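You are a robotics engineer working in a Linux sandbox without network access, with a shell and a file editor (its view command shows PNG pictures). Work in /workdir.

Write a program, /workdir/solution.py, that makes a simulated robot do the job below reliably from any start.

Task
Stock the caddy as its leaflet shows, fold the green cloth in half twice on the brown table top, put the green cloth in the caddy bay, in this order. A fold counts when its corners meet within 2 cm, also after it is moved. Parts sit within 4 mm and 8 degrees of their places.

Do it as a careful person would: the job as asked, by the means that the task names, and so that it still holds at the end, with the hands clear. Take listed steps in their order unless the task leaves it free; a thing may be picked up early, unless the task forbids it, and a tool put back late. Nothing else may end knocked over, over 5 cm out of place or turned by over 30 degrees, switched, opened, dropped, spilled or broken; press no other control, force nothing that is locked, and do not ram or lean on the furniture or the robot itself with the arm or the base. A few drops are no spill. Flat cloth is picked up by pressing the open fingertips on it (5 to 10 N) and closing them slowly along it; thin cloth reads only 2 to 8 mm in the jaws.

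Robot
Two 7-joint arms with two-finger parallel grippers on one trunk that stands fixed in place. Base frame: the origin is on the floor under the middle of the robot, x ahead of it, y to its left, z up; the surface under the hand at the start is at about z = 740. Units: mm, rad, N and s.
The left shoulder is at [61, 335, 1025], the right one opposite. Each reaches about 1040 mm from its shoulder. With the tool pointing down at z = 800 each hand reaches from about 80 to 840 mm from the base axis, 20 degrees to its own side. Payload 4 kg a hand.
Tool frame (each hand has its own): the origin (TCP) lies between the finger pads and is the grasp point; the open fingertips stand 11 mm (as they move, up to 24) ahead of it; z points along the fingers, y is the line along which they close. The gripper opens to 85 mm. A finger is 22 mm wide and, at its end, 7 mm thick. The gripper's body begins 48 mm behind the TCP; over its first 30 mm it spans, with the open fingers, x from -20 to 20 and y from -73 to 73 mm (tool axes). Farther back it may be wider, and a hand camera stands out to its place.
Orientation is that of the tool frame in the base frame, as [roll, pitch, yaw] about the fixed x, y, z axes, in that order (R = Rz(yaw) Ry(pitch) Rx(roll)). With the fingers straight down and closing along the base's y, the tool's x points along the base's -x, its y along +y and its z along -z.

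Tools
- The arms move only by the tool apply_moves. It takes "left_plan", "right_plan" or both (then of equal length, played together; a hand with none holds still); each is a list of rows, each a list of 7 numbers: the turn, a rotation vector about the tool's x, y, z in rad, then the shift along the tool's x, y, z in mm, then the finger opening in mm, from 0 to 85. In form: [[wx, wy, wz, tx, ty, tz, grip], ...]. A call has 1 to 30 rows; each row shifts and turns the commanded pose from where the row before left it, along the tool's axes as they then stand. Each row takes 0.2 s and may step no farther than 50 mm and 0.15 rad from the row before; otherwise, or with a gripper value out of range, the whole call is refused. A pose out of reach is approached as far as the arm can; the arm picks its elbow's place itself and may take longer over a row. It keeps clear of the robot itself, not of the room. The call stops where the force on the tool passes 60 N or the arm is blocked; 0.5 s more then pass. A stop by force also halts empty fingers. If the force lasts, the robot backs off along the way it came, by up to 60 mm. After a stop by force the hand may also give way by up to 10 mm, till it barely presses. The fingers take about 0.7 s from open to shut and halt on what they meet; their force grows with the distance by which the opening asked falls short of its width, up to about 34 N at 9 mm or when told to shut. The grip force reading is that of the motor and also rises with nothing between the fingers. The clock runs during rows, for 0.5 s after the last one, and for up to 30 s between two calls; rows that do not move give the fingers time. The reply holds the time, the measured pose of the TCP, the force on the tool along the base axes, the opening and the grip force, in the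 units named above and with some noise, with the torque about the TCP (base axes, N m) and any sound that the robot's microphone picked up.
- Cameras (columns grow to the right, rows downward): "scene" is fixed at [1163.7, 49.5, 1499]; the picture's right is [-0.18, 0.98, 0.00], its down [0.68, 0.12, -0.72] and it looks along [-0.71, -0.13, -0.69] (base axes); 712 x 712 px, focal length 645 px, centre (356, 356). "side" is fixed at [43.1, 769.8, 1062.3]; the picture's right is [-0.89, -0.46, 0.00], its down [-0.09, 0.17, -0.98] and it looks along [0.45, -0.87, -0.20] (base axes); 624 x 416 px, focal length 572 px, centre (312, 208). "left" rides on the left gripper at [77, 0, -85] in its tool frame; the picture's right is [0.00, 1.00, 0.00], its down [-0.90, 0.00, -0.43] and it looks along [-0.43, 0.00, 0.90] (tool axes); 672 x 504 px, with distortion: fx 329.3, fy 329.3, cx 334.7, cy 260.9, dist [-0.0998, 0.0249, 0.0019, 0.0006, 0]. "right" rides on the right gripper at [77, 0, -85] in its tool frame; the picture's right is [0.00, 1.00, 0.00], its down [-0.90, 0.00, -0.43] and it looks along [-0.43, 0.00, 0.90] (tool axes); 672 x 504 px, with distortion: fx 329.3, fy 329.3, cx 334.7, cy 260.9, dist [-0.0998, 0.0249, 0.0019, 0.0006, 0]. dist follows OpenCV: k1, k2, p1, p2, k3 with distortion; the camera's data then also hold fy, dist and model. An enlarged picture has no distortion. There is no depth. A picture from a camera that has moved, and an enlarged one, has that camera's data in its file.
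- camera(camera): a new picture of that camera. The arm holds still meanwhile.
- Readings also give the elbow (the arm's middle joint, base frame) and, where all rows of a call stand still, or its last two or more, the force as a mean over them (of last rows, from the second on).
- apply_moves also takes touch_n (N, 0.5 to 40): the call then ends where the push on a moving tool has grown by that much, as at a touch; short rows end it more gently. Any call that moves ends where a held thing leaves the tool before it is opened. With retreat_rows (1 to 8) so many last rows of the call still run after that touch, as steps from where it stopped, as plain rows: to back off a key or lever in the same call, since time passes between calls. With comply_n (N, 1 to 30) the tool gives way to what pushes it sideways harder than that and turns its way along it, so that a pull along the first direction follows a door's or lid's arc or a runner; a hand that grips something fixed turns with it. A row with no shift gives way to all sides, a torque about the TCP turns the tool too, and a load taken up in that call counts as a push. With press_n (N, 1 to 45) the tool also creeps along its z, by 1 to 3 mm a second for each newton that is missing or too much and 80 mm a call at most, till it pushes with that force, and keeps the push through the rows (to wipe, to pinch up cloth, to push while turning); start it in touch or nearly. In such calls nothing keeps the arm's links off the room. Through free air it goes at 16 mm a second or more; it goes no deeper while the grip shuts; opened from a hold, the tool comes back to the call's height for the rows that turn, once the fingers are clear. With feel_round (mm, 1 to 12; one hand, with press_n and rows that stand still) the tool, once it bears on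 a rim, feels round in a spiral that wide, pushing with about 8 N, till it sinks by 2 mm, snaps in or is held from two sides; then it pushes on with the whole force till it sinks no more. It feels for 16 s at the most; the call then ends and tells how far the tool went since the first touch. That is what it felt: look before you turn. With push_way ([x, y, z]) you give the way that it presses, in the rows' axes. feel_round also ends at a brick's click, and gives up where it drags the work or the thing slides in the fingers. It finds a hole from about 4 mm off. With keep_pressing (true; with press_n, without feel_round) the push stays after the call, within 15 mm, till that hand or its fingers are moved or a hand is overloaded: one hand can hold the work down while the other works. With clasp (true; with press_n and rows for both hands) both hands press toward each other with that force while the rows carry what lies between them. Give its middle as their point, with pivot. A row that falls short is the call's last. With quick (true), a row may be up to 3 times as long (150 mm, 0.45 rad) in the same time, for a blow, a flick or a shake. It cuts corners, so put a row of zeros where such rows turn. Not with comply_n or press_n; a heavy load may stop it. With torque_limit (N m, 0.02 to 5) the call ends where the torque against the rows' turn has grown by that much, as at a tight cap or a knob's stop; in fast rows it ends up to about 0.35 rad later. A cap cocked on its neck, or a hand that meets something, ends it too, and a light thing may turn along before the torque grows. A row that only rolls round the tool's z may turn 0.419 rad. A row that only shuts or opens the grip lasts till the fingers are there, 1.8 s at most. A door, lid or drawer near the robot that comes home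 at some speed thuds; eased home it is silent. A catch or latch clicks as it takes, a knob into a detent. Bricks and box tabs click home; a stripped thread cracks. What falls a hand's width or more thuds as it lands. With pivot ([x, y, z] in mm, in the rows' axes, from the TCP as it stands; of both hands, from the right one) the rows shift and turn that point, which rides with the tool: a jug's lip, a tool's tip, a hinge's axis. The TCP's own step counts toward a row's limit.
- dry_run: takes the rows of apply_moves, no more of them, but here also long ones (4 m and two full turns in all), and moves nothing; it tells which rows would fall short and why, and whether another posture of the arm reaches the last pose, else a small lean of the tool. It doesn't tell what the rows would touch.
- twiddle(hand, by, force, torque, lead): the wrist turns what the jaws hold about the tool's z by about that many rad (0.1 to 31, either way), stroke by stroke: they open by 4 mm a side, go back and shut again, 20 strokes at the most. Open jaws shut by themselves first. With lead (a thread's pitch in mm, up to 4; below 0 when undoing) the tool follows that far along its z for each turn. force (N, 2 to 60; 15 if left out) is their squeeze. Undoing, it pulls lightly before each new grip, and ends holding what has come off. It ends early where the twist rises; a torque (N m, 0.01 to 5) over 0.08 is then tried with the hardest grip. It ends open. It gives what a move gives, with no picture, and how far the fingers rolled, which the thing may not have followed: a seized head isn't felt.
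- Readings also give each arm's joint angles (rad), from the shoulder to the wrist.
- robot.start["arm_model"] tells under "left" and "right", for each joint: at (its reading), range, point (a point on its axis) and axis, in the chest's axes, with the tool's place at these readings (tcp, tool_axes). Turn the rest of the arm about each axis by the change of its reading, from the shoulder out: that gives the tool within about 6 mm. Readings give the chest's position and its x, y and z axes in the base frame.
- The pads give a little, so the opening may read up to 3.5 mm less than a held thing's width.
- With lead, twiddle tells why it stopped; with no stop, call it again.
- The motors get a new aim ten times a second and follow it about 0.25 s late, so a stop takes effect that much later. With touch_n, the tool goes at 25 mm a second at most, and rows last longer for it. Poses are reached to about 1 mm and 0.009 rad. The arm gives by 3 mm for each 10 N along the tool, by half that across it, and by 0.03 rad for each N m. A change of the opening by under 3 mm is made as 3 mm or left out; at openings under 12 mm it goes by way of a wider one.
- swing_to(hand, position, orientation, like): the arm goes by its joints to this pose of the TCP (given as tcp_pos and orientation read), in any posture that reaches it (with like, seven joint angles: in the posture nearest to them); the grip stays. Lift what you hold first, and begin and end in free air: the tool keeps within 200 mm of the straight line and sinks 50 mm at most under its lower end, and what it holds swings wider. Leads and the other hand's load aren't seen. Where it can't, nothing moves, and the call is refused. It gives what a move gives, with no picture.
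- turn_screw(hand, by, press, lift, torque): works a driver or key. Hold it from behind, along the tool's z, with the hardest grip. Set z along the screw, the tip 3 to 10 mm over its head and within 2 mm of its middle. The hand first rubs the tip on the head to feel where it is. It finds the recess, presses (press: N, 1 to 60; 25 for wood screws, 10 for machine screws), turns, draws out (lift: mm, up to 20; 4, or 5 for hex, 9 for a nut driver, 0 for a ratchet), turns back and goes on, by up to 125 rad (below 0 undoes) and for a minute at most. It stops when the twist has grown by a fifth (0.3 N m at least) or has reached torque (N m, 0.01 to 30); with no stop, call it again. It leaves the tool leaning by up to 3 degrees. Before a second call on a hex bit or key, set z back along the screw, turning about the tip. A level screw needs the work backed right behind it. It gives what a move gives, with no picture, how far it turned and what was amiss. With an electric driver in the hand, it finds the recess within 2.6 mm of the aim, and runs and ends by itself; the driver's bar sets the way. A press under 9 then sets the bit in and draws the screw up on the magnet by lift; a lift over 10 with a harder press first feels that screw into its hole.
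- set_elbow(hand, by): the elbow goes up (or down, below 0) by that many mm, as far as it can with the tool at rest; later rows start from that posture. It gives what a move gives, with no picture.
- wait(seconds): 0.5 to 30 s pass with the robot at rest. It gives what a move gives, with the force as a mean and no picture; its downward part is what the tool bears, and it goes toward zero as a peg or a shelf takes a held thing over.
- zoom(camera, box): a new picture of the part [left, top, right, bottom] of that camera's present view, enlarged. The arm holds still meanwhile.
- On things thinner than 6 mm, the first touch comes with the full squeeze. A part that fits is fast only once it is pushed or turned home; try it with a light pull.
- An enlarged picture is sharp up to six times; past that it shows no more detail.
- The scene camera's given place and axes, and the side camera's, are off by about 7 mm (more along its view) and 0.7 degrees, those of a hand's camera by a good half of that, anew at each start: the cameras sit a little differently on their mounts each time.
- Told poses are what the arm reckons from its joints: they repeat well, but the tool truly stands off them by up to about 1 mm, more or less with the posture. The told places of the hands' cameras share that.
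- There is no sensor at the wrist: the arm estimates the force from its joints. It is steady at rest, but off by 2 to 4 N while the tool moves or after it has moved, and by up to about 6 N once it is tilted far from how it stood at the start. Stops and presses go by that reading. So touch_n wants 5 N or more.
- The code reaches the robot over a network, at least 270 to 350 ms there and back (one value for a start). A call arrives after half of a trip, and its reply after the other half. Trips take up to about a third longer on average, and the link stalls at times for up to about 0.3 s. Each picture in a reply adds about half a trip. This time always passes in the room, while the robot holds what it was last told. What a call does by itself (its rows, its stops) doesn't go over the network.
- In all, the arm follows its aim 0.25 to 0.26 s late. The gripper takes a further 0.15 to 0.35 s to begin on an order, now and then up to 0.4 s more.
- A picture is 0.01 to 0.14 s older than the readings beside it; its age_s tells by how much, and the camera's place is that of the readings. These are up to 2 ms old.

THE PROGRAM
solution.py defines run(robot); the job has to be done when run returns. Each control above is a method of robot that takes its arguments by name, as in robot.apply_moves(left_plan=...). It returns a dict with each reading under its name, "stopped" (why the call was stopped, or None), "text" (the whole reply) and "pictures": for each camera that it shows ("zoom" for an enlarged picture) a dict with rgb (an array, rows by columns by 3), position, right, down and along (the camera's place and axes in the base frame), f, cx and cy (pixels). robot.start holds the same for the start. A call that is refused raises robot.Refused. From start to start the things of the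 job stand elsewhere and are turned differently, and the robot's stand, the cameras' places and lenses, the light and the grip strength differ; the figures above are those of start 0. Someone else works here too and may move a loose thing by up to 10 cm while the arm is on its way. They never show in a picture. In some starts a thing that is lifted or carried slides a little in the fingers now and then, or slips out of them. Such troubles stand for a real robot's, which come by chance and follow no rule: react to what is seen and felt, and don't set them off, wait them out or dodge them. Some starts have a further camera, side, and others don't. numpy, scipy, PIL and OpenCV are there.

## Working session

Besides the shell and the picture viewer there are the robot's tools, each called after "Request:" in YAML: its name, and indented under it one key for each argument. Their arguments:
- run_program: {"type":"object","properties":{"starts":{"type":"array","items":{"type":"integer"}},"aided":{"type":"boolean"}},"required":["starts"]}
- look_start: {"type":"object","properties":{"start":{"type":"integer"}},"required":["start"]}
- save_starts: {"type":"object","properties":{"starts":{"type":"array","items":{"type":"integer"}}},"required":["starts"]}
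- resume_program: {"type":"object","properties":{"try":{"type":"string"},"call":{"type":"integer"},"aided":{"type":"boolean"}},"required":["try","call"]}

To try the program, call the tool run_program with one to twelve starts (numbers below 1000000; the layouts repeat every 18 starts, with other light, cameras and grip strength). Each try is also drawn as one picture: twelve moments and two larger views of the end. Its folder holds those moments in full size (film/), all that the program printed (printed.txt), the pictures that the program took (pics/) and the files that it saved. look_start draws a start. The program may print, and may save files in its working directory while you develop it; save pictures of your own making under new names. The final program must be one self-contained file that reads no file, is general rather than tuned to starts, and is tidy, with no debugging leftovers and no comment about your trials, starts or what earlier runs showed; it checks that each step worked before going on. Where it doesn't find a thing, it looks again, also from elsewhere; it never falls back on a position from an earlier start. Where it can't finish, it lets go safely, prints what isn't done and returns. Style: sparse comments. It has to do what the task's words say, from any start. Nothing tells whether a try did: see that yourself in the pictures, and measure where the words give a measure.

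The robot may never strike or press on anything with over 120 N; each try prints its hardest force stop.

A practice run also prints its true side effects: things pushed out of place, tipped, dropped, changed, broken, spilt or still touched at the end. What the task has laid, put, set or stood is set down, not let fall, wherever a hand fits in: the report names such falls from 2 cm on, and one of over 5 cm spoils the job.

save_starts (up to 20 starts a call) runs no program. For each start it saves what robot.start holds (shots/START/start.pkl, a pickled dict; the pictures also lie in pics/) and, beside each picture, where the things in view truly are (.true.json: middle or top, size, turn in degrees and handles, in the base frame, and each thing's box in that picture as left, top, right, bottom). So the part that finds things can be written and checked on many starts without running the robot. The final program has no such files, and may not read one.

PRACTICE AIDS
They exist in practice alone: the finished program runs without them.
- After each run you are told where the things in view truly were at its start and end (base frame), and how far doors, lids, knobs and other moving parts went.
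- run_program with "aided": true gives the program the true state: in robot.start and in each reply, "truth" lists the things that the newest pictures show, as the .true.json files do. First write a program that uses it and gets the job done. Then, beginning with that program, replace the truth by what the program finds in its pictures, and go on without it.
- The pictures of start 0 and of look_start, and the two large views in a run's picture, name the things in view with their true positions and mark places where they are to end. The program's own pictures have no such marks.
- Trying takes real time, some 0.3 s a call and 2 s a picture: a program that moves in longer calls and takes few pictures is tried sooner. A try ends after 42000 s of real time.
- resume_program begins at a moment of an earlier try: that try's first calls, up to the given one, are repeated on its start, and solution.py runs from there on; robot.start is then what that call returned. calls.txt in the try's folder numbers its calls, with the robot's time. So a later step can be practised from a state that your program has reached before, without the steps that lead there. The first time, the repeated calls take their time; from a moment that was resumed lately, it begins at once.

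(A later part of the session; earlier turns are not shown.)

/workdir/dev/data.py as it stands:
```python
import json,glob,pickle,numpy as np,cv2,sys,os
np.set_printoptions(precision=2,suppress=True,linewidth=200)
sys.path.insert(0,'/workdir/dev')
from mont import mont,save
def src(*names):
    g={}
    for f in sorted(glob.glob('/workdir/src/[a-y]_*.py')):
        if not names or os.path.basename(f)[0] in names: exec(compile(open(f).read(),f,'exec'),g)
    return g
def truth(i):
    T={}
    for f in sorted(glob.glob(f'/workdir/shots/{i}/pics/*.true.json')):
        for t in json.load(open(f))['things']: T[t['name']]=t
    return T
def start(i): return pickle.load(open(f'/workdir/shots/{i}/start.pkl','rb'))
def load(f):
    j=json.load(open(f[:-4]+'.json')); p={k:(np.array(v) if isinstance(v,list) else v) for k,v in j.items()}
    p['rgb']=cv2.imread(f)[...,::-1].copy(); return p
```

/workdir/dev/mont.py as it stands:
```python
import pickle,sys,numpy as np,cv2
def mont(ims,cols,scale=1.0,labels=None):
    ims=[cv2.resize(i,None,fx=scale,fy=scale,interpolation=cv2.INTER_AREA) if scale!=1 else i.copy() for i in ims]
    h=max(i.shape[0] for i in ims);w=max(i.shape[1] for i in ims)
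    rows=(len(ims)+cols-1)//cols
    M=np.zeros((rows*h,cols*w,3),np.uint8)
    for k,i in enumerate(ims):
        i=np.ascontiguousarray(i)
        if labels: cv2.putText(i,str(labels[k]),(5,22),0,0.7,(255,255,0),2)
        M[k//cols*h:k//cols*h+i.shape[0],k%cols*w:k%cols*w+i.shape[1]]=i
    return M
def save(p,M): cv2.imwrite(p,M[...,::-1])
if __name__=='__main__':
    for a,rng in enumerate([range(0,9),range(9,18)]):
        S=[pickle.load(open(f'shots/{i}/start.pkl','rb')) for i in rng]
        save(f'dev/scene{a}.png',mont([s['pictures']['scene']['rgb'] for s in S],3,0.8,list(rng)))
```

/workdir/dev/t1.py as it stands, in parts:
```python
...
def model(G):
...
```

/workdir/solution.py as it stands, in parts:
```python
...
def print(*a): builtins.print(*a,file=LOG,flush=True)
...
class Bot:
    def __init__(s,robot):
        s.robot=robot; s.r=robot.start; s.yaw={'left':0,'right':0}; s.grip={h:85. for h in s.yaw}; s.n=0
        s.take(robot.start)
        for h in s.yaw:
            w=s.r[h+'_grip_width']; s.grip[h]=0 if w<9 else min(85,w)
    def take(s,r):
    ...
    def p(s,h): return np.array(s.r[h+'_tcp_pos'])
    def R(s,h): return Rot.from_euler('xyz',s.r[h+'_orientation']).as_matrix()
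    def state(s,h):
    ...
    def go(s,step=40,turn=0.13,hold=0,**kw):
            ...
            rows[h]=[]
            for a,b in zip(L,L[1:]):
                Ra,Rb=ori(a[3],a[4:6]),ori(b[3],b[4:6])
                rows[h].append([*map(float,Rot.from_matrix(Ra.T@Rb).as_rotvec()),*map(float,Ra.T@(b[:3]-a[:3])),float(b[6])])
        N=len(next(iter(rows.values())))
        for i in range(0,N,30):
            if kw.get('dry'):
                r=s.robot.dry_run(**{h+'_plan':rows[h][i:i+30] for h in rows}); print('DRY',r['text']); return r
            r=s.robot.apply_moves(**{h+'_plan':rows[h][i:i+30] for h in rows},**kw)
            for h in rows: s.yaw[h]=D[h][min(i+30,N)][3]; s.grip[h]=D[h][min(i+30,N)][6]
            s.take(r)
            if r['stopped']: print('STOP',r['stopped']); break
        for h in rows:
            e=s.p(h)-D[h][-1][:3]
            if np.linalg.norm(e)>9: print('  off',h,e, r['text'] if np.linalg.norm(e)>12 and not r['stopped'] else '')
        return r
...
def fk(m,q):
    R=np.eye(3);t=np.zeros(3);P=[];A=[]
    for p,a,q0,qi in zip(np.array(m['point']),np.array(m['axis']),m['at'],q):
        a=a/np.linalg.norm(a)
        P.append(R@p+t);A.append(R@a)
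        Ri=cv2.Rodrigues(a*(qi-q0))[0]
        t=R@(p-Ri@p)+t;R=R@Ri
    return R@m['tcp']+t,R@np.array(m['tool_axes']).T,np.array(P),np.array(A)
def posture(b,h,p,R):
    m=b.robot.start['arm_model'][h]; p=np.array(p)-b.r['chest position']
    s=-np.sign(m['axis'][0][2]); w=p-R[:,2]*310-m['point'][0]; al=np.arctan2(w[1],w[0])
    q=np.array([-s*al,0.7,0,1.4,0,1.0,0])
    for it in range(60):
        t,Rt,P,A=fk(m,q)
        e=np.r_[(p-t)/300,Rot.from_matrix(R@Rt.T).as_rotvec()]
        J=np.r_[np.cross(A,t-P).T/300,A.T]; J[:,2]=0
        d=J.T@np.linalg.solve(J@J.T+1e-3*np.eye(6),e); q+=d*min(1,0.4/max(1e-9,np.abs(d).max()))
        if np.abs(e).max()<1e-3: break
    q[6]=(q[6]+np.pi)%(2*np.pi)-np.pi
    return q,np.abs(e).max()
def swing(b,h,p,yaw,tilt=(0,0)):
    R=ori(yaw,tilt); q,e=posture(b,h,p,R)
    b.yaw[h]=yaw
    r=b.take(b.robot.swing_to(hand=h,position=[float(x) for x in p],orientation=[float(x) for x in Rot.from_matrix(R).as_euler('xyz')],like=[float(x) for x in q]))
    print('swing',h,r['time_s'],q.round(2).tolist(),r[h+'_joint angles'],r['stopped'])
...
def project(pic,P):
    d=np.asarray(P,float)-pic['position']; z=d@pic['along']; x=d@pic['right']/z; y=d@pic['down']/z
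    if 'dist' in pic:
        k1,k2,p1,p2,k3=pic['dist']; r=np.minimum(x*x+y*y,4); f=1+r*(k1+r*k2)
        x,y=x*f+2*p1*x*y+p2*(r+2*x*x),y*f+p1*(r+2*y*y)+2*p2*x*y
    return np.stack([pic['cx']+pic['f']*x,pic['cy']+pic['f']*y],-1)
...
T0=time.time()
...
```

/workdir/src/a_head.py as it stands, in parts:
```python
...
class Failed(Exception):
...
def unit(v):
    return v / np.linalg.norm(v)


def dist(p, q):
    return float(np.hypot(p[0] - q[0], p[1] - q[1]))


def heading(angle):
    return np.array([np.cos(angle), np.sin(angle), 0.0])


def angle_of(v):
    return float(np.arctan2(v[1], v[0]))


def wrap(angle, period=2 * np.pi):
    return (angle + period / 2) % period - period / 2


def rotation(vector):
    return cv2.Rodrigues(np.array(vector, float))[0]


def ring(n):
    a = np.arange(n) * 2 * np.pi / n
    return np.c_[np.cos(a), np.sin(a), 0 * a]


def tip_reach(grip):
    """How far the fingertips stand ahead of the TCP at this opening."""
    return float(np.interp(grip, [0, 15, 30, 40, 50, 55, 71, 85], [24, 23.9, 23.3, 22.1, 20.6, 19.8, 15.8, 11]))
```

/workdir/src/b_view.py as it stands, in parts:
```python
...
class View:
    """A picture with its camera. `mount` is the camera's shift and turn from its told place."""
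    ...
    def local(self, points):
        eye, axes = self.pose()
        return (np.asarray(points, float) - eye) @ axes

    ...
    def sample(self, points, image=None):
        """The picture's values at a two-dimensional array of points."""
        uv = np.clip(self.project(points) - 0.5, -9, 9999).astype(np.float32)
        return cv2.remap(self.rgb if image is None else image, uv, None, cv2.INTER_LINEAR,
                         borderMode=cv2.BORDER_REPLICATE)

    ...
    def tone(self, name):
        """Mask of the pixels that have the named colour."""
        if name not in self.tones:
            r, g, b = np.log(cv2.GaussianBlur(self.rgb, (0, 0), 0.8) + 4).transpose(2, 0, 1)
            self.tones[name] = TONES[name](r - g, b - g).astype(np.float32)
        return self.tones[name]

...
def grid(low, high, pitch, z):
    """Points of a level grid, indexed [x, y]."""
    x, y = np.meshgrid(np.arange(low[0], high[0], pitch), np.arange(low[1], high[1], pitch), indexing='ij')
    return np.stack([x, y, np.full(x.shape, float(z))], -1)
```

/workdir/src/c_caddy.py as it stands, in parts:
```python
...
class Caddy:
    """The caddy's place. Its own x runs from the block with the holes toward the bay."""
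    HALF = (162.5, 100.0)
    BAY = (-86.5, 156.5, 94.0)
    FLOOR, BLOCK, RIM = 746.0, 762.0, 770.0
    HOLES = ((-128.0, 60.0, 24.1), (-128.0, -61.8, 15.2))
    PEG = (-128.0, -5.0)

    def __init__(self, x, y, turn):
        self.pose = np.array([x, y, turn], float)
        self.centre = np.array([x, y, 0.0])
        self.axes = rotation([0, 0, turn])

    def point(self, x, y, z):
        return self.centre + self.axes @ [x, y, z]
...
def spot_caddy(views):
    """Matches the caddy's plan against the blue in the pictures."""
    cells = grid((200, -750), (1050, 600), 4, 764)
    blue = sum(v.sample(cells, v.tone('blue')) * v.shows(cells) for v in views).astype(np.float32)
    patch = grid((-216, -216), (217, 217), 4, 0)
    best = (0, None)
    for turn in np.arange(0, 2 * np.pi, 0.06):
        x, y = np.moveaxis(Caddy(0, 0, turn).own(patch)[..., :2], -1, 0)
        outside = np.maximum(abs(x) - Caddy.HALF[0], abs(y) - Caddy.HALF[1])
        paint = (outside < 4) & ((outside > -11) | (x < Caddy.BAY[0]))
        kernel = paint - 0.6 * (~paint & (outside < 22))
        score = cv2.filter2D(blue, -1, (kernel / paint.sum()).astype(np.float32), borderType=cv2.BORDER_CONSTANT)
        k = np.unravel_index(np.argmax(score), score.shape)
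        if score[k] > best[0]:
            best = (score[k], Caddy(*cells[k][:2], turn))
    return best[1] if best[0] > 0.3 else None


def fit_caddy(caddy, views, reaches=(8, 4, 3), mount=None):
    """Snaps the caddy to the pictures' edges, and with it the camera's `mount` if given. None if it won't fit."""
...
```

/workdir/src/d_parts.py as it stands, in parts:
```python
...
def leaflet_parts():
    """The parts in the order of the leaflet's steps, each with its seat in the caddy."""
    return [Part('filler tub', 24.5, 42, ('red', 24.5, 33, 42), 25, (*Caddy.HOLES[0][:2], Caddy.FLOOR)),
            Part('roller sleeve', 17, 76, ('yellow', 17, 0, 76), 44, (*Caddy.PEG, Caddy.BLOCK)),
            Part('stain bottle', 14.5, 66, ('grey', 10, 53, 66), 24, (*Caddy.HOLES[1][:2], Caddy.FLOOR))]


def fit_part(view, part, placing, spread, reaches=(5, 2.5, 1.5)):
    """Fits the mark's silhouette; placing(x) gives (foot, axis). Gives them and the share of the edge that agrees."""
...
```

```bash
cd /workdir; sed -i 's/PEG = (-128.0, -5.0)/PEG = (-128.0, -5.7)/' src/c_caddy.py; cat > src/e_arm.py <<'E'
# ---------------------------------------------------------------- the arms

DOWN = np.diag([-1.0, 1.0, -1.0])
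LEVEL = np.zeros(3)


def attitude(yaw, lean=LEVEL):
    """Tool axes: fingers down, turned by yaw, then tipped so that the hand's body leans along `lean` (rad)."""
    return rotation(np.cross(Z, lean)) @ rotation(yaw * Z) @ DOWN


def yaw_and_lean(axes):
    flat = at(-axes[:, 2], 0)
    lean = flat / max(np.linalg.norm(flat), 1e-9) * np.arctan2(np.linalg.norm(flat), -axes[2, 2])
    return angle_of((rotation(-np.cross(Z, lean)) @ axes @ DOWN)[:, 0]), lean


class Arm:
    """One arm. A pose is [x, y, z, yaw, lean (3), grip]; waypoints are dicts that change some of it."""
    WRIST, REACH = 310.0, 716.0

    def __init__(self, rig, name):
        self.rig, self.name = rig, name
        self.model = rig.robot.start['arm_model'][name]
        self.chest = np.array(rig.reading['chest position'], float)
        self.shoulder = self.joints(self.model['at'])[2][1] + self.chest
        self.mount = np.zeros(6)
        self.grip = 85.0

    def read(self, key):
        return np.array(self.rig.reading[f'{self.name}_{key}'], float)

    @property
    def position(self):
        return self.read('tcp_pos')

    @property
    def axes(self):
        return Rotation.from_euler('xyz', self.read('orientation')).as_matrix()

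    @property
    def width(self):
        return float(self.read('grip_width'))

    def to_wrist(self, position, lean=LEVEL):
        return position - self.WRIST * attitude(0, lean)[:, 2] - self.shoulder

    def roll(self, position, yaw, lean=LEVEL):
        """The yaw counted from the arm's own plane. The last joint cannot pass 0."""
        return (yaw - angle_of(self.to_wrist(position, lean))) % (2 * np.pi)

    def reaches(self, position, yaw, lean=LEVEL):
        return (np.linalg.norm(self.to_wrist(position, lean)) < self.REACH
                and 0.5 < self.roll(position, yaw, lean) < 2 * np.pi - 0.5)

    def pulled_in(self, position, lean=LEVEL):
        """The nearest place at this height that is well within reach."""
        wrist = self.to_wrist(position, lean)
        room = np.sqrt((self.REACH - 10) ** 2 - wrist[2] ** 2)
        return position - unit(at(wrist, 0)) * max(0, np.hypot(*wrist[:2]) - room)

    def pose(self):
        yaw, lean = yaw_and_lean(self.axes)
        return self.changed(np.r_[self.position, yaw, lean, self.grip], {})

    def changed(self, pose, waypoint):
        yaw, lean, grip = waypoint.get('yaw', pose[3]), waypoint.get('lean', pose[4:7]), waypoint.get('grip', pose[7])
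        position = np.array(waypoint.get('to', pose[:3]), float) + waypoint.get('by', 0)
        if 'tip' in waypoint:
            position = waypoint['tip'] - attitude(yaw, lean)[:, 2] * tip_reach(grip)
        position[2] = waypoint.get('z', position[2])
        return np.r_[position, angle_of(self.to_wrist(position, lean)) + self.roll(position, yaw, lean), lean, grip]

    def go(self, *waypoints, **options):
        return self.rig.go({self: waypoints}, **options)

    def joints(self, angles):
        """Tool place and axes, and the joints' points and axes, from the chest."""
        turn, shift, points, axes = np.eye(3), np.zeros(3), [], []
        for point, axis, change in zip(self.model['point'], self.model['axis'], np.subtract(angles, self.model['at'])):
            point, axis = np.array(point), unit(np.array(axis))
            points.append(turn @ point + shift)
            axes.append(turn @ axis)
            step = rotation(axis * change)
            shift, turn = turn @ (point - step @ point) + shift, turn @ step
        return (turn @ self.model['tcp'] + shift, turn @ np.array(self.model['tool_axes']).T,
                np.array(points), np.array(axes))

    def swing(self, position, yaw):
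        """Goes to a pose with the elbow straight up, the posture that `roll` and `reaches` reckon with."""
        goal = attitude(yaw)
        angles = np.array([np.sign(self.model['axis'][0][2]) * angle_of(self.to_wrist(position)), 0.7, 0, 1.4, 0, 1, 0])
        for _ in range(80):
            tcp, tool, points, axes = self.joints(angles)
            miss = np.r_[(position - self.chest - tcp) / 300, Rotation.from_matrix(goal @ tool.T).as_rotvec()]
            jacobian = np.r_[np.cross(axes, tcp - points).T / 300, axes.T] * [1, 1, 0, 1, 1, 1, 1]
            step = jacobian.T @ np.linalg.solve(jacobian @ jacobian.T + 1e-3 * np.eye(6), miss)
            angles += step / max(1, abs(step).max() / 0.4)
        self.rig.call('swing_to', hand=self.name, position=position.tolist(), like=wrap(angles).tolist(),
                      orientation=Rotation.from_matrix(goal).as_euler('xyz').tolist())

    def look(self):
        picture = self.rig.robot.camera(camera=self.name)['pictures'][self.name]
        keep(self, picture)  #dev
        return View(picture, self.mount, self.width)

    def vantage(self, target, yaw, height):
        """Where the TCP goes for the camera to see the target from that high, clear of the fingers."""
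        return self.pulled_in(at(target, TABLE + height - 85) + heading(yaw) * (77 - 0.22 * height))


class Rig:
    def __init__(self, robot):
        self.robot, self.reading = robot, robot.start
        self.left, self.right = Arm(self, 'left'), Arm(self, 'right')

    def call(self, control, **arguments):
        try:
            self.reading = getattr(self.robot, control)(**arguments)
        except self.robot.Refused as refusal:
            raise Failed(f'{control} was refused: {refusal}') from None
        if self.reading['stopped']: note('STOP', self.reading['stopped'])  #dev
        return self.reading['stopped']

    def play(self, plans, **options):
        for arm, rows in plans.items():
            arm.grip = rows[-1][6]
        return self.call('apply_moves', **{f'{arm.name}_plan': np.array(rows, float).tolist()
                                           for arm, rows in plans.items()}, **options)

    def go(self, paths, step=45, turn=0.14, rest=0, **options):
        """Moves the arms together through their waypoints. With touch_n, tells whether a touch ended it."""
        poses = {arm: [arm.pose()] for arm in paths}
        for waypoints in zip(*paths.values()):
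            legs = {arm: (poses[arm][-1], arm.changed(poses[arm][-1], w)) for arm, w in zip(paths, waypoints)}
            count = int(max(max(np.linalg.norm((b - a)[:3]) / step, np.linalg.norm((b - a)[3:7]) / turn)
                            for a, b in legs.values())) + 1
            for arm, (a, b) in legs.items():
                poses[arm] += [np.r_[p[:7], b[7]] for p in np.linspace(a, b, count + 1)[1:]]
        rows = {}
        for arm, path in poses.items():
            path += path[-1:] * rest
            frames = [attitude(p[3], p[4:7]) for p in path]
            rows[arm] = [[*Rotation.from_matrix(f.T @ g).as_rotvec(), *f.T @ (q - p)[:3], q[7]]
                         for p, q, f, g in zip(path, path[1:], frames, frames[1:])]
        for first in range(0, len(path) - 1, 30):
            stopped = self.play({arm: rows[arm][first:first + 30] for arm in rows}, **options)
            if stopped and 'touch_n' in options:
                return True
            if stopped:
                raise Failed(f'a move was stopped: {stopped}')
            for arm, path in poses.items():
                goal = path[min(first + 30, len(path) - 1)]
                turned = Rotation.from_matrix(arm.axes.T @ attitude(goal[3], goal[4:7])).magnitude()
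                if np.linalg.norm(arm.position - goal[:3]) > 15 or turned > 0.1:
                    note('SHORT', goal, self.reading['text'])  #dev
                    raise Failed(f'the {arm.name} hand fell short of a pose')
        return False


E
cat > src/f_stock.py <<'E'
# ---------------------------------------------------------------- stocking

def hand_points(grip):
    """Points on the outside of the fingers, the gripper and its camera, in the tool frame."""
    tip, half = tip_reach(grip), grip / 2
    points = [(x * wide, y * side, z) for x in (-1, 0, 1) for y in (-1, 1) for wide, side, z in (
        (11, half + 8, tip), (11, half + 11, tip - 18), (12, half + 16, tip - 35), (16, half + 27, tip - 48),
        (20, 63 + grip / 8, -52), (20, 63 + grip / 8, -80), (20, 30, -48))]
    points += [(*p[:2], z) for p in 45 * ring(12) for z in (-80, -120)]
    points += [(x, y, -72) for x in (45, 65, 95) for y in (-46, -23, 0, 23, 46)]
    return np.array(points, float)


def clearance(points, posts):
    """Least distance of the points from upright cylinders (place, radius, top)."""
    return min([np.maximum(np.hypot(*(points[:, :2] - place[:2]).T) - radius, points[:, 2] - top).min()
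                for place, radius, top in posts] + [99.0])


class Stocking:
    def __init__(self, rig, caddy, parts):
        self.rig, self.arm, self.caddy, self.parts = rig, rig.right, caddy, parts

    def posts(self, but):
        """What stands on the table and on the caddy."""
        posts = [(self.caddy.point(*Caddy.PEG, 0), 8, 807)]
        for part in self.parts:
            if part is not but and part.foot is not None:
                top = part.foot + part.axis * part.height
                posts += [(p, part.radius, top[2] + part.radius * (1 - part.axis[2])) for p in (part.foot, top)]
        return posts

    def room(self, part, position, yaw, lean, grip):
        """How much room the hand has in this pose."""
        points = position + hand_points(grip) @ attitude(yaw, lean).T
        own = abs(self.caddy.own(points))
        caddy = np.maximum((own[:, :2] - Caddy.HALF).max(1), points[:, 2] - Caddy.RIM + 8)
        return min(clearance(points, self.posts(part)), caddy.min())

    def grasp_pose(self, part):
        """The pose with most room round a standing part; the hand leans only as far as the reach asks."""
        opening, options = 2 * part.radius + 18, []
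        for yaw in np.arange(0, 2 * np.pi, np.pi / 12):
            for tilt in (0, 0.15, -0.15, 0.3, -0.3, 0.45, -0.45, 0.6, -0.6):
                lean = tilt * heading(yaw)
                position = part.foot + Z * (part.hold + tip_reach(2 * part.radius) * np.cos(tilt) + 11 * abs(tilt))
                if self.arm.reaches(position + 60 * Z, yaw, lean):
                    room = self.room(part, position, yaw, lean, opening)
                    # The leaflet may stand right behind a far part, leaning back.
                    points = position + hand_points(opening) @ attitude(yaw, lean).T
                    behind = max(part.foot[0] + part.radius + 8, self.caddy.centre[0] + Caddy.HALF[0])
                    room = min(room, (behind + 0.4 * (points[:, 2] - TABLE) - points[:, 0]).min())
                    turn = abs(self.arm.roll(position, yaw, lean) - np.pi)
                    options.append((min(room, 22) - 25 * abs(tilt) - turn, position, yaw, tilt))
        if not options:
            raise Failed(f'the {part.name} is out of reach')
        return max(options, key=lambda o: o[0])[1:]

    def seat_yaw(self, part, tilt, above):
        """The yaw with most room at the seat, where the TCP will be `above` the part's foot."""
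        position, options = self.caddy.point(*part.seat) + above * Z, []
        for yaw in self.caddy.pose[2] + np.arange(0, 2 * np.pi, np.pi / 8):
            lean = tilt * heading(yaw)
            if self.arm.reaches(position + 80 * Z, yaw, lean):
                room = self.room(part, position, yaw, lean, 2 * part.radius + 14)
                inward = -heading(yaw) @ unit(self.caddy.centre - at(position, 0))
                options.append((min(room, 18) + 3 * inward - abs(self.arm.roll(position, yaw, lean) - np.pi), yaw))
        if not options:
            raise Failed(f'the seat of the {part.name} is out of reach')
        return max(options)[1]

    def travel(self, position, yaw, lean, grip):
        """Goes there with the empty hand, over everything on the table."""
        arm, height = self.arm, max(position[2], 895)
        arm.go(dict(z=max(arm.position[2], height)) if arm.position[2] < 895 else {},
               dict(to=arm.pulled_in(at(position, height), lean), yaw=yaw, lean=lean, grip=grip), dict(to=position))

    def measure(self, view, part, foot):
        """Sharpens the place of a standing part."""
        foot, _, agree = fit_part(view, part, lambda x: (foot + at(x, 0), Z), np.array([9.0, 9.0]))
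        return foot if agree > 0.5 else None

    def pick(self, part):
        arm = self.arm
        for _ in range(4):
            position, yaw, tilt = self.grasp_pose(part)
            lean, opening = tilt * heading(yaw), 2 * part.radius + 18
            self.travel(position + Z * (part.height - part.hold + 18), yaw, lean, opening)
            view = arm.look()
            foot = self.measure(view, part, part.foot)
            told(self.rig, part, foot, 'hover')  #dev
            if foot is not None and dist(foot, part.foot) < 6:
                break
            self.find(part)
        else:
            raise Failed(f'the {part.name} was not found')
        position, part.foot = position + foot - part.foot, foot
        if arm.go(dict(to=position + Z * (part.height - part.hold + 8)), dict(to=position), touch_n=12):
            raise Failed(f'the hand met something on its way to the {part.name}')
        arm.go(dict(grip=2 * part.radius - 12), rest=2)
        note('grip', part.name, arm.width, arm.read('finger_force'), 'tilt', tilt, 'yaw', round(yaw, 2), arm.position - position)  #dev
        if abs(arm.width - 2 * part.radius + 1) > 6:
            raise Failed(f'the {part.name} is not in the jaws')
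        return tilt

    def in_hand(self, view, part, held):
        """Foot and axis of the held part in the tool frame, as the picture shows them."""
        origin, tool = self.arm.position, self.arm.axes

        def placing(x):
            turn = rotation(x[3] * Y)
            return origin + tool @ (turn @ held[0] + x[:3]), tool @ turn @ held[1]

        foot, axis, agree = fit_part(view, part, placing, np.array([4, 0.5, 4, 0.05]))
        note('  in hand', (foot - origin) @ tool - held[0], 100 * (axis @ tool - held[1]), round(agree, 2), self.arm.width)  #dev
        told(self.rig, part, foot, 'held')  #dev
        return ((foot - origin) @ tool, axis @ tool) if agree > 0.4 else None

    def carry(self, part, held, foot, yaw, lean):
        """Takes the held part to that place, as low as what stands between allows."""
        arm = self.arm
        start = arm.pose()
        end = arm.changed(start, dict(to=foot - attitude(yaw, lean) @ held[0], yaw=yaw, lean=lean))
        points = np.r_[hand_points(2 * part.radius), held[0] + part.radius * ring(12), [held[0]]]
        way = np.concatenate([at(p, end[2]) + points @ attitude(p[3], p[4:7]).T for p in np.linspace(start, end, 40)])
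        rise = next((r for r in range(0, 90, 10) if clearance(way + r * Z, self.posts(part)) > 9), 90)
        arm.go(dict(z=end[2] + rise), dict(to=end[:3] + rise * Z, yaw=yaw, lean=lean), dict(to=end[:3]), step=35)

    def put(self, part, tilt):
        arm = self.arm
        held = ((part.foot - arm.position) @ arm.axes, Z @ arm.axes)
        self.in_hand(arm.look(), part, held)  #dev
        yaw = self.seat_yaw(part, tilt, arm.position[2] - part.foot[2])
        lean = tilt * heading(yaw)
        entry = 807 if part.seat[2] == Caddy.BLOCK else Caddy.BLOCK
        self.carry(part, held, self.caddy.point(*part.seat[:2], max(entry + 12, 782)), yaw, lean)
        view = arm.look()
        self.in_hand(view, part, held)
        caddy = fit_caddy(self.caddy, [view], (5, 3, 2))
        note('  caddy', caddy and caddy.point(*part.seat) - self.caddy.point(*part.seat), 'yaw', round(yaw, 2))  #dev
        self.caddy = caddy or self.caddy
        seat = self.caddy.point(*part.seat)
        goal = seat - arm.axes @ held[0]
        arm.go(dict(to=goal + Z * (entry + 5 - seat[2])))
        note('  above', arm.position - goal)  #dev
        touched = arm.go(dict(to=goal + Z * (entry + 3 - seat[2])), dict(to=goal), touch_n=8, step=4)
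        note('  down', touched, arm.position - goal, arm.read('contact_force'))  #dev
        if touched and arm.position[2] - goal[2] > 5:
            arm.look()  #dev
            self.rig.play({arm: [[0] * 6 + [arm.grip]] * 3}, press_n=10, feel_round=3, push_way=(-Z @ arm.axes).tolist())
            note('  felt', arm.position - goal, self.rig.reading['text'][:200])  #dev
        arm.go(dict(grip=2 * part.radius + 12))
        arm.go(dict(by=Z * (part.height - part.hold + 25)))
        foot, _, agree = fit_part(arm.look(), part, lambda x: (seat + x, Z), np.full(3, 5.0))
        note('  seated', foot - seat, round(agree, 2))  #dev
        told(self.rig, part, foot, 'seated')  #dev
        part.foot = seat

    def find(self, part):  #dev
        part.foot = at(TRUTH(self.rig)[part.name]['centre'], TABLE)  #dev


E
cat > dev/shim.py <<'E'
# ---- dev shim
import builtins, time, pickle
np.set_printoptions(precision=1, suppress=True, linewidth=200)
LOG = open('log.txt', 'w'); T0 = time.time(); KEPT = []; _TR = {}
def note(*a): builtins.print(*a, file=LOG, flush=True)
def TRUTH(rig):
    for t in rig.reading.get('truth') or []: _TR[t['name']] = t
    return _TR
def keep(arm, picture):
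    KEPT.append(dict(hand=arm.name, pic={k: v for k, v in picture.items() if k != 'rgb'}, mount=arm.mount.copy(), width=arm.width,
                     pos=arm.position, axes=arm.axes, time=arm.rig.reading['time_s'], truth={k: v for k, v in TRUTH(arm.rig).items() if 'mailer' not in k}))
    pickle.dump(KEPT, open('kept.pkl', 'wb'))
def told(rig, part, foot, tag):
    t = TRUTH(rig).get(part.name)
    if t: note('  ', tag, part.name[:6], 'pic', len(KEPT) - 1, 'err', None if foot is None else foot + Z * part.height / 2 - t['centre'], 'tilt', t.get('tilt'), 't', rig.reading['time_s'])
LAY={0: [440, 133, 1047], 1: [513, 178, 1006], 2: [452, 84, 1089], 3: [518, 167, 1016], 4: [451, 91, 1085], 5: [507, 197, 997], 6: [376, 18, 991], 7: [498, 218, 982], 8: [450, 91, 1073], 9: [456, 56, 983], 10: [453, 77, 1071], 11: [376, -6, 1084], 12: [534, 100, 1018], 13: [375, 29, 1032], 14: [512, 181, 1012], 15: [432, 159, 1090], 16: [453, 82, 1039], 17: [376, 10, 1022]}
def layout(robot):
    p=np.array(robot.start['left_tcp_pos']); return min(LAY,key=lambda k:np.linalg.norm(p-LAY[k]))
def true_corners(rig): return np.array(TRUTH(rig)['green cloth']['own_corners'])
def gaps(rig, tag):
    if 'green cloth' not in TRUTH(rig): return note(tag, 't', rig.reading['time_s'])
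    C = true_corners(rig); t = TRUTH(rig)['green cloth']
    note(tag, C.astype(int).tolist(), np.array([np.linalg.norm(C[i]-C[j]) for i, j in [(0,1),(3,2),(0,3),(1,2),(0,2),(1,3)]]).round().astype(int), t['top_z'], t['lies_open'], 't', rig.reading['time_s'], 'wall', round(time.time()-T0))
def peek(rig, P, half=170, cam='scene'):
    pic = rig.robot.start['pictures'].get(cam)
    if pic is None: return
    v = View(pic); u = v.project(P); k = half * v.focal[0] / v.local(P)[2]; H, W = pic['rgb'].shape[:2]
    box = [int(max(0, u[0]-k)), int(max(0, u[1]-k)), int(min(W, u[0]+k)), int(min(H, u[1]+k))]
    if box[2] - box[0] > 20 and box[3] - box[1] > 20: rig.robot.zoom(camera=cam, box=box)
E
cat > dev/x1.py <<'E'
def pinch(rig, arms, opening, force=7, fixed=None, step=6, tilt=0):
    rig.play({a: [[0] * 6 + [opening]] * 3 for a in arms}, press_n=force)
    widths = [*np.linspace(opening, 12, int((opening - 12) / step) + 2), 0]
    plans = {}
    for arm in arms:
        side = 0 if fixed is None else arm.axes[:, 1] @ fixed
        plans[arm] = [[0, 0, 0, 0, side * (a - b) / 2, tip_reach(a) - tip_reach(b) - 0.01, b] for a, b in zip(widths, widths[1:])] + [[0] * 7] * 3
    rig.play(plans, press_n=force)
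    for a in arms: note('pinch', a.name, 't', rig.reading['time_s'], a.position, 'F', a.read('contact_force'), 'w', a.width, a.read('finger_force'))

def fold1(rig):
    L, R = rig.left, rig.right
    C = true_corners(rig); g0 = 45
    Mr, Ml = (C[0] + C[1]) / 2, (C[3] + C[2]) / 2; u = unit(Ml - Mr); a = angle_of(u) - np.pi / 2
    P = {L: Ml - 35 * u, R: Mr + 35 * u}; yaw = {L: 1.5 * np.pi, R: 0.5 * np.pi}
    rig.go({h: [dict(to=at(P[h], 900), yaw=yaw[h] + a, lean=LEVEL, grip=g0), dict(z=766)] for h in P})
    pinch(rig, [L, R], g0)
    M = at(C.mean(0), 0); w = dist(P[L], P[R]) / 2; e = M - 55 * X
    rig.go({h: [dict(z=764 + 160)] for h in P}, step=25)
    W = [(215, 150, 0), (170, 128, 0), (135, 112, 0), (66, 52, .12), (0, 3, .25)]
    for part in (W[:3], W[3:]):
        rig.go({h: [dict(to=at(e + x * X + s * w * Y, 764 + z), yaw=yaw[h], lean=-t * X) for x, z, t in part] for h, s in ((L, 1), (R, -1))}, step=20)
        if len(part) == 3: peek(rig, at(e + 135 * X, 790), 230, 'side')
    rig.go({h: [dict(grip=25)] for h in P})
    rig.go({h: [dict(by=-12 * X + 35 * Z), dict(by=100 * Z, lean=LEVEL)] for h in P}, step=35)
    gaps(rig, 'fold1')

# inset, outer gap, lean at pinch, force, step, end lean
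VAR = {0: (45, 20, -.04, 7, 6, .6), 4: (45, 20, -.10, 7, 6, .6), 8: (45, 20, -.10, 14, 4, .6), 12: (45, 14, -.04, 14, 4, .6),
       2: (55, 20, -.10, 7, 6, .6), 6: (55, 14, -.04, 14, 4, .6), 9: (55, -8, 0, 8, 5, .6), 11: (45, -8, 0, 8, 5, .6),
       14: (50, 5, -.02, 10, 5, .6), 16: (40, 5, -.02, 10, 5, .6), 1: (45, 20, -.18, 10, 5, .6), 3: (45, 14, -.07, 10, 5, .6)}

def run(robot):
    rig = Rig(robot); L, R = rig.left, rig.right; TRUTH(rig)
    note('VAR', *VAR[layout(robot)])
    caddy = spot_caddy([View(robot.start['pictures']['right'], grip=85)])
    cloth = true_corners(rig).mean(0)
    L.swing(L.vantage(cloth, 1.5 * np.pi, 400), 1.5 * np.pi); L.look()
    first = 1.5 * np.pi if R.read('joint angles')[6] > 0 else 0.5 * np.pi
    for yaw in (np.pi, 0.5 * np.pi):
        L.go(dict(to=L.vantage(cloth, yaw, 400), yaw=yaw)); L.look()
    L.go(dict(to=[380, 480, 1020], yaw=1.5 * np.pi))
    views = []
    for yaw in (first, np.pi, 2 * np.pi - first):
        p = R.vantage(caddy.centre + Y * (60 if yaw > 4 else 90 if yaw > 2 else 130), yaw, 400)
        R.go(dict(to=p, yaw=yaw)) if views else R.swing(p, yaw)
        views.append(R.look())
    note('q', R.read('joint angles'), L.read('joint angles'), 't', rig.reading['time_s'])
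    caddy = fit_caddy(caddy, views, (14, 8, 4, 3), R.mount)
    t = TRUTH(rig)['blue caddy']; note('caddy', caddy.pose[:2] - t['centre'][:2], np.degrees(wrap(caddy.pose[2])) - t['yaw'] - 90, R.mount * [1, 1, 1, 57, 57, 57])
    parts = leaflet_parts(); job = Stocking(rig, caddy, parts)
    for p in parts: job.find(p)
    for p in parts:
        try:
            job.put(p, job.pick(p))
        except Failed as e:
            note('ERR', e); R.look(); R.go(dict(grip=70)); R.go(dict(z=900)); R.look()
    caddy = job.caddy
    note('stocked t', rig.reading['time_s'], 'wall', round(time.time() - T0))
    R.go(dict(z=950), dict(to=R.vantage(at(cloth, 0) - 200 * Y, np.pi / 2, 330), yaw=np.pi / 2, lean=LEVEL, grip=85)); R.look()
    fold1(rig)
    C = true_corners(rig); u, n = Y, X; M = at(C.mean(0), 0); M[0] = C[:, 0].max() - 1
    rig.go({R: [dict(to=[450, -330, 980], yaw=np.pi)], L: [dict(to=L.vantage(M - 70 * X, np.pi, 300), yaw=np.pi, grip=85)]}); L.look()
    inset, over, l0, F, step, rt = VAR[layout(robot)]
    g = inset + over; Ln = 182 - inset; G = M - 62 * n - Ln * u
    L.go(dict(to=at(G - g / 2 * u, 860), grip=g)); L.look()
    L.go(dict(tip=at(G - g / 2 * u, 747 + abs(l0) * g / 2), lean=l0 * u))
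    pinch(rig, [L], g, F, u, step); gaps(rig, 'pinched'); L.look()
    W = [(-.9, .2 * Ln, -.05), (-.55, .6 * Ln, 0), (-.15, .86 * Ln, 0), (.15, .86 * Ln, rt * .4), (.6, .55 * Ln, rt * .8), (.92, .2 * Ln, rt), (1, 8 + 10 * rt, rt)]
    L.go(*[dict(tip=at(G + (1 + s) * Ln * u, 743 + z), lean=t * u) for s, z, t in W], step=20); gaps(rig, 'down')
    L.look()
    L.go(dict(grip=20))
    L.go(dict(by=35 * u + 25 * rt * Z), dict(by=10 * u + 100 * Z), step=15); gaps(rig, 'fold2')
    c = M - 76 * n + 91 * u
    L.go(dict(to=L.vantage(c, np.pi, 220), lean=LEVEL, grip=85)); L.look()
    rig.go({L: [dict(to=[400, 520, 1000])], R: [dict(to=at(M - 76 * n, 900), yaw=np.pi, grip=55)]})
    v = R.look(); cells = grid(c - 160, c + 160, 1, 745); m = cv2.morphologyEx(v.sample(cells, v.tone('green')), cv2.MORPH_CLOSE, np.ones((13, 13)))
    Q = cells[m > .5]; mid = np.median(Q[Q[:, 1] < M[1] + 40, 0]); edge = np.percentile(Q[abs(Q[:, 0] - mid) < 15, 1], 0.5)
    inset, g = 38, 55; G = np.array([mid, edge + inset, 0])
    R.go(dict(tip=at(G - g / 2 * Y, 790)), dict(tip=at(G - g / 2 * Y, 751), lean=-0.08 * Y))
    pinch(rig, [R], g, 7, Y); gaps(rig, 'regrasp'); R.look()
    d = caddy.axes[:, 1] * -np.sign(caddy.axes[1, 1]); bay = caddy.bay; yaw = angle_of(d) - np.pi / 2
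    S = lambda s, z, t: dict(tip=at(bay + s * d, z), lean=t * d, yaw=yaw)
    R.go(dict(tip=at(G - 15 * Y, 765), lean=.2 * d), S(-190, 790, .5), S(-130, 800, .5), step=20); gaps(rig, 'atwall')
    peek(rig, at(bay - 150 * d, 760))
    R.go(S(-60, 798, .5), S(0, 785, .4), step=20); gaps(rig, 'over')
    peek(rig, at(bay - 80 * d, 760))
    R.go(S(40, 772, .3), S(66, 762, .2), step=15); gaps(rig, 'laid')
    peek(rig, at(bay, 760))
    R.go(dict(grip=22))
    R.go(dict(by=45 * Z + 8 * d), dict(to=R.vantage(bay, yaw, 260), lean=LEVEL), step=35); gaps(rig, 'bay')
    R.go(dict(grip=85)); R.look()
E
cat > dev/build.sh <<'E'
#!/bin/bash
# build.sh exp.py : dev build
cd /workdir; cat src/[a-y]_*.py dev/shim.py "$@" > solution.py; python3 -m pyflakes solution.py 2>/dev/null | head; python3 -c "compile(open('solution.py').read(),'s','exec')"
E
chmod +x dev/build.sh; dev/build.sh dev/x1.py; cd dev; python3 - <<'E'
from data import *
import types
globals().update(src())
for i in range(18):
    S=start(i); T=truth(i); rig=Rig(types.SimpleNamespace(start=S)); c=T['blue caddy']
    parts=leaflet_parts(); job=Stocking(rig,Caddy(*c['centre'][:2],np.radians(c['yaw']+90)),parts)
    for p in parts: p.foot=at(T[p.name]['centre'],740)
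    out=[]
    for p in parts:
        pos,yaw,tilt=job.grasp_pose(p); r=job.room(p,pos,yaw,tilt*heading(yaw),2*p.radius+18)
        y2=job.seat_yaw(p,tilt,pos[2]-740); p2=job.caddy.point(*p.seat); r2=job.room(p,p2+Z*(pos[2]-740),y2,tilt*heading(y2),2*p.radius+14); p.foot=p2
        out.append(f'{np.degrees(yaw):4.0f} {tilt:5.2f} r{r:3.0f} -> {np.degrees(y2)%360:4.0f} r{r2:3.0f} |')
    print(i,*out,rig.right.shoulder if i<2 else '')
E
```

```text
0  330 -0.15 r 15 ->  135 r 12 |  345  0.00 r 54 ->  180 r 20 |  225  0.00 r 22 ->  247 r 10 | [  56.5 -333.9 1024.8]
1  210  0.00 r 38 ->  139 r 12 |  210  0.15 r 40 ->  184 r 20 |  210  0.00 r 52 ->  251 r 10 | [  59.5 -335.5 1024.7]
2  195  0.00 r 34 ->  312 r 12 |  345  0.00 r 62 ->   42 r 20 |  195  0.00 r 51 ->   64 r 10 | 
3  210  0.00 r 41 ->  323 r 12 |  180  0.30 r 52 ->   98 r 24 |  210  0.00 r 33 ->   76 r 10 | 
4  345  0.00 r 17 ->  134 r 12 |  345 -0.15 r 28 ->  179 r 20 |  195  0.00 r 52 ->  246 r 10 | 
5  210  0.00 r 31 ->  131 r 12 |  210  0.00 r 43 ->  198 r 20 |  195  0.15 r 53 ->  221 r 10 | 
6  210  0.00 r 42 ->  141 r 12 |  345 -0.15 r 25 ->  186 r 20 |  195  0.00 r 23 ->  253 r 10 | 
7  210  0.00 r 42 ->  136 r 12 |  180  0.30 r 58 ->  204 r 20 |  270  0.00 r 27 ->  248 r 10 | 
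8  225  0.00 r 25 ->  135 r 12 |  195  0.00 r 36 ->  180 r 20 |  345  0.00 r 65 ->  247 r 10 | 
9  180  0.30 r 51 ->  156 r 12 |  210  0.00 r 60 ->  178 r 20 |  195  0.00 r 52 ->  246 r 10 | 
10  210  0.00 r 23 ->  136 r 12 |  210  0.00 r 62 ->  181 r 20 |  210  0.00 r 42 ->  248 r 10 | 
11  225  0.00 r 20 ->  136 r 12 |  195  0.00 r 26 ->  181 r 20 |  240  0.00 r 22 ->  248 r 10 | 
12  210  0.00 r 34 ->  131 r 12 |  180  0.00 r 49 ->  176 r 20 |  195  0.00 r 25 ->  243 r 10 | 
13  255  0.00 r 16 ->  132 r 12 |  195  0.00 r 55 ->  177 r 20 |  195  0.00 r 24 ->  244 r 10 | 
14  240  0.00 r 25 ->  135 r 12 |  180  0.45 r 25 ->  180 r 20 |  255  0.00 r 23 ->  247 r 10 | 
15  210  0.00 r 28 ->  315 r 12 |  210  0.00 r 46 ->  338 r 20 |  345 -0.15 r 79 ->   68 r  9 | 
16  210  0.00 r 23 ->  131 r 12 |  180  0.30 r 14 ->  176 r 20 |  345  0.00 r 39 ->  243 r 10 | 
17  180  0.00 r 25 ->  136 r 12 |  210  0.00 r 64 ->  181 r 20 |  270  0.00 r 29 ->  248 r 10 | 
```

```bash
cd /workdir; sed -i 's/points\[:, 2\] - Caddy.RIM + 8)/points[:, 2] - Caddy.RIM + 16)/' src/f_stock.py; dev/build.sh dev/x1.py
```

```text
(no output)
```

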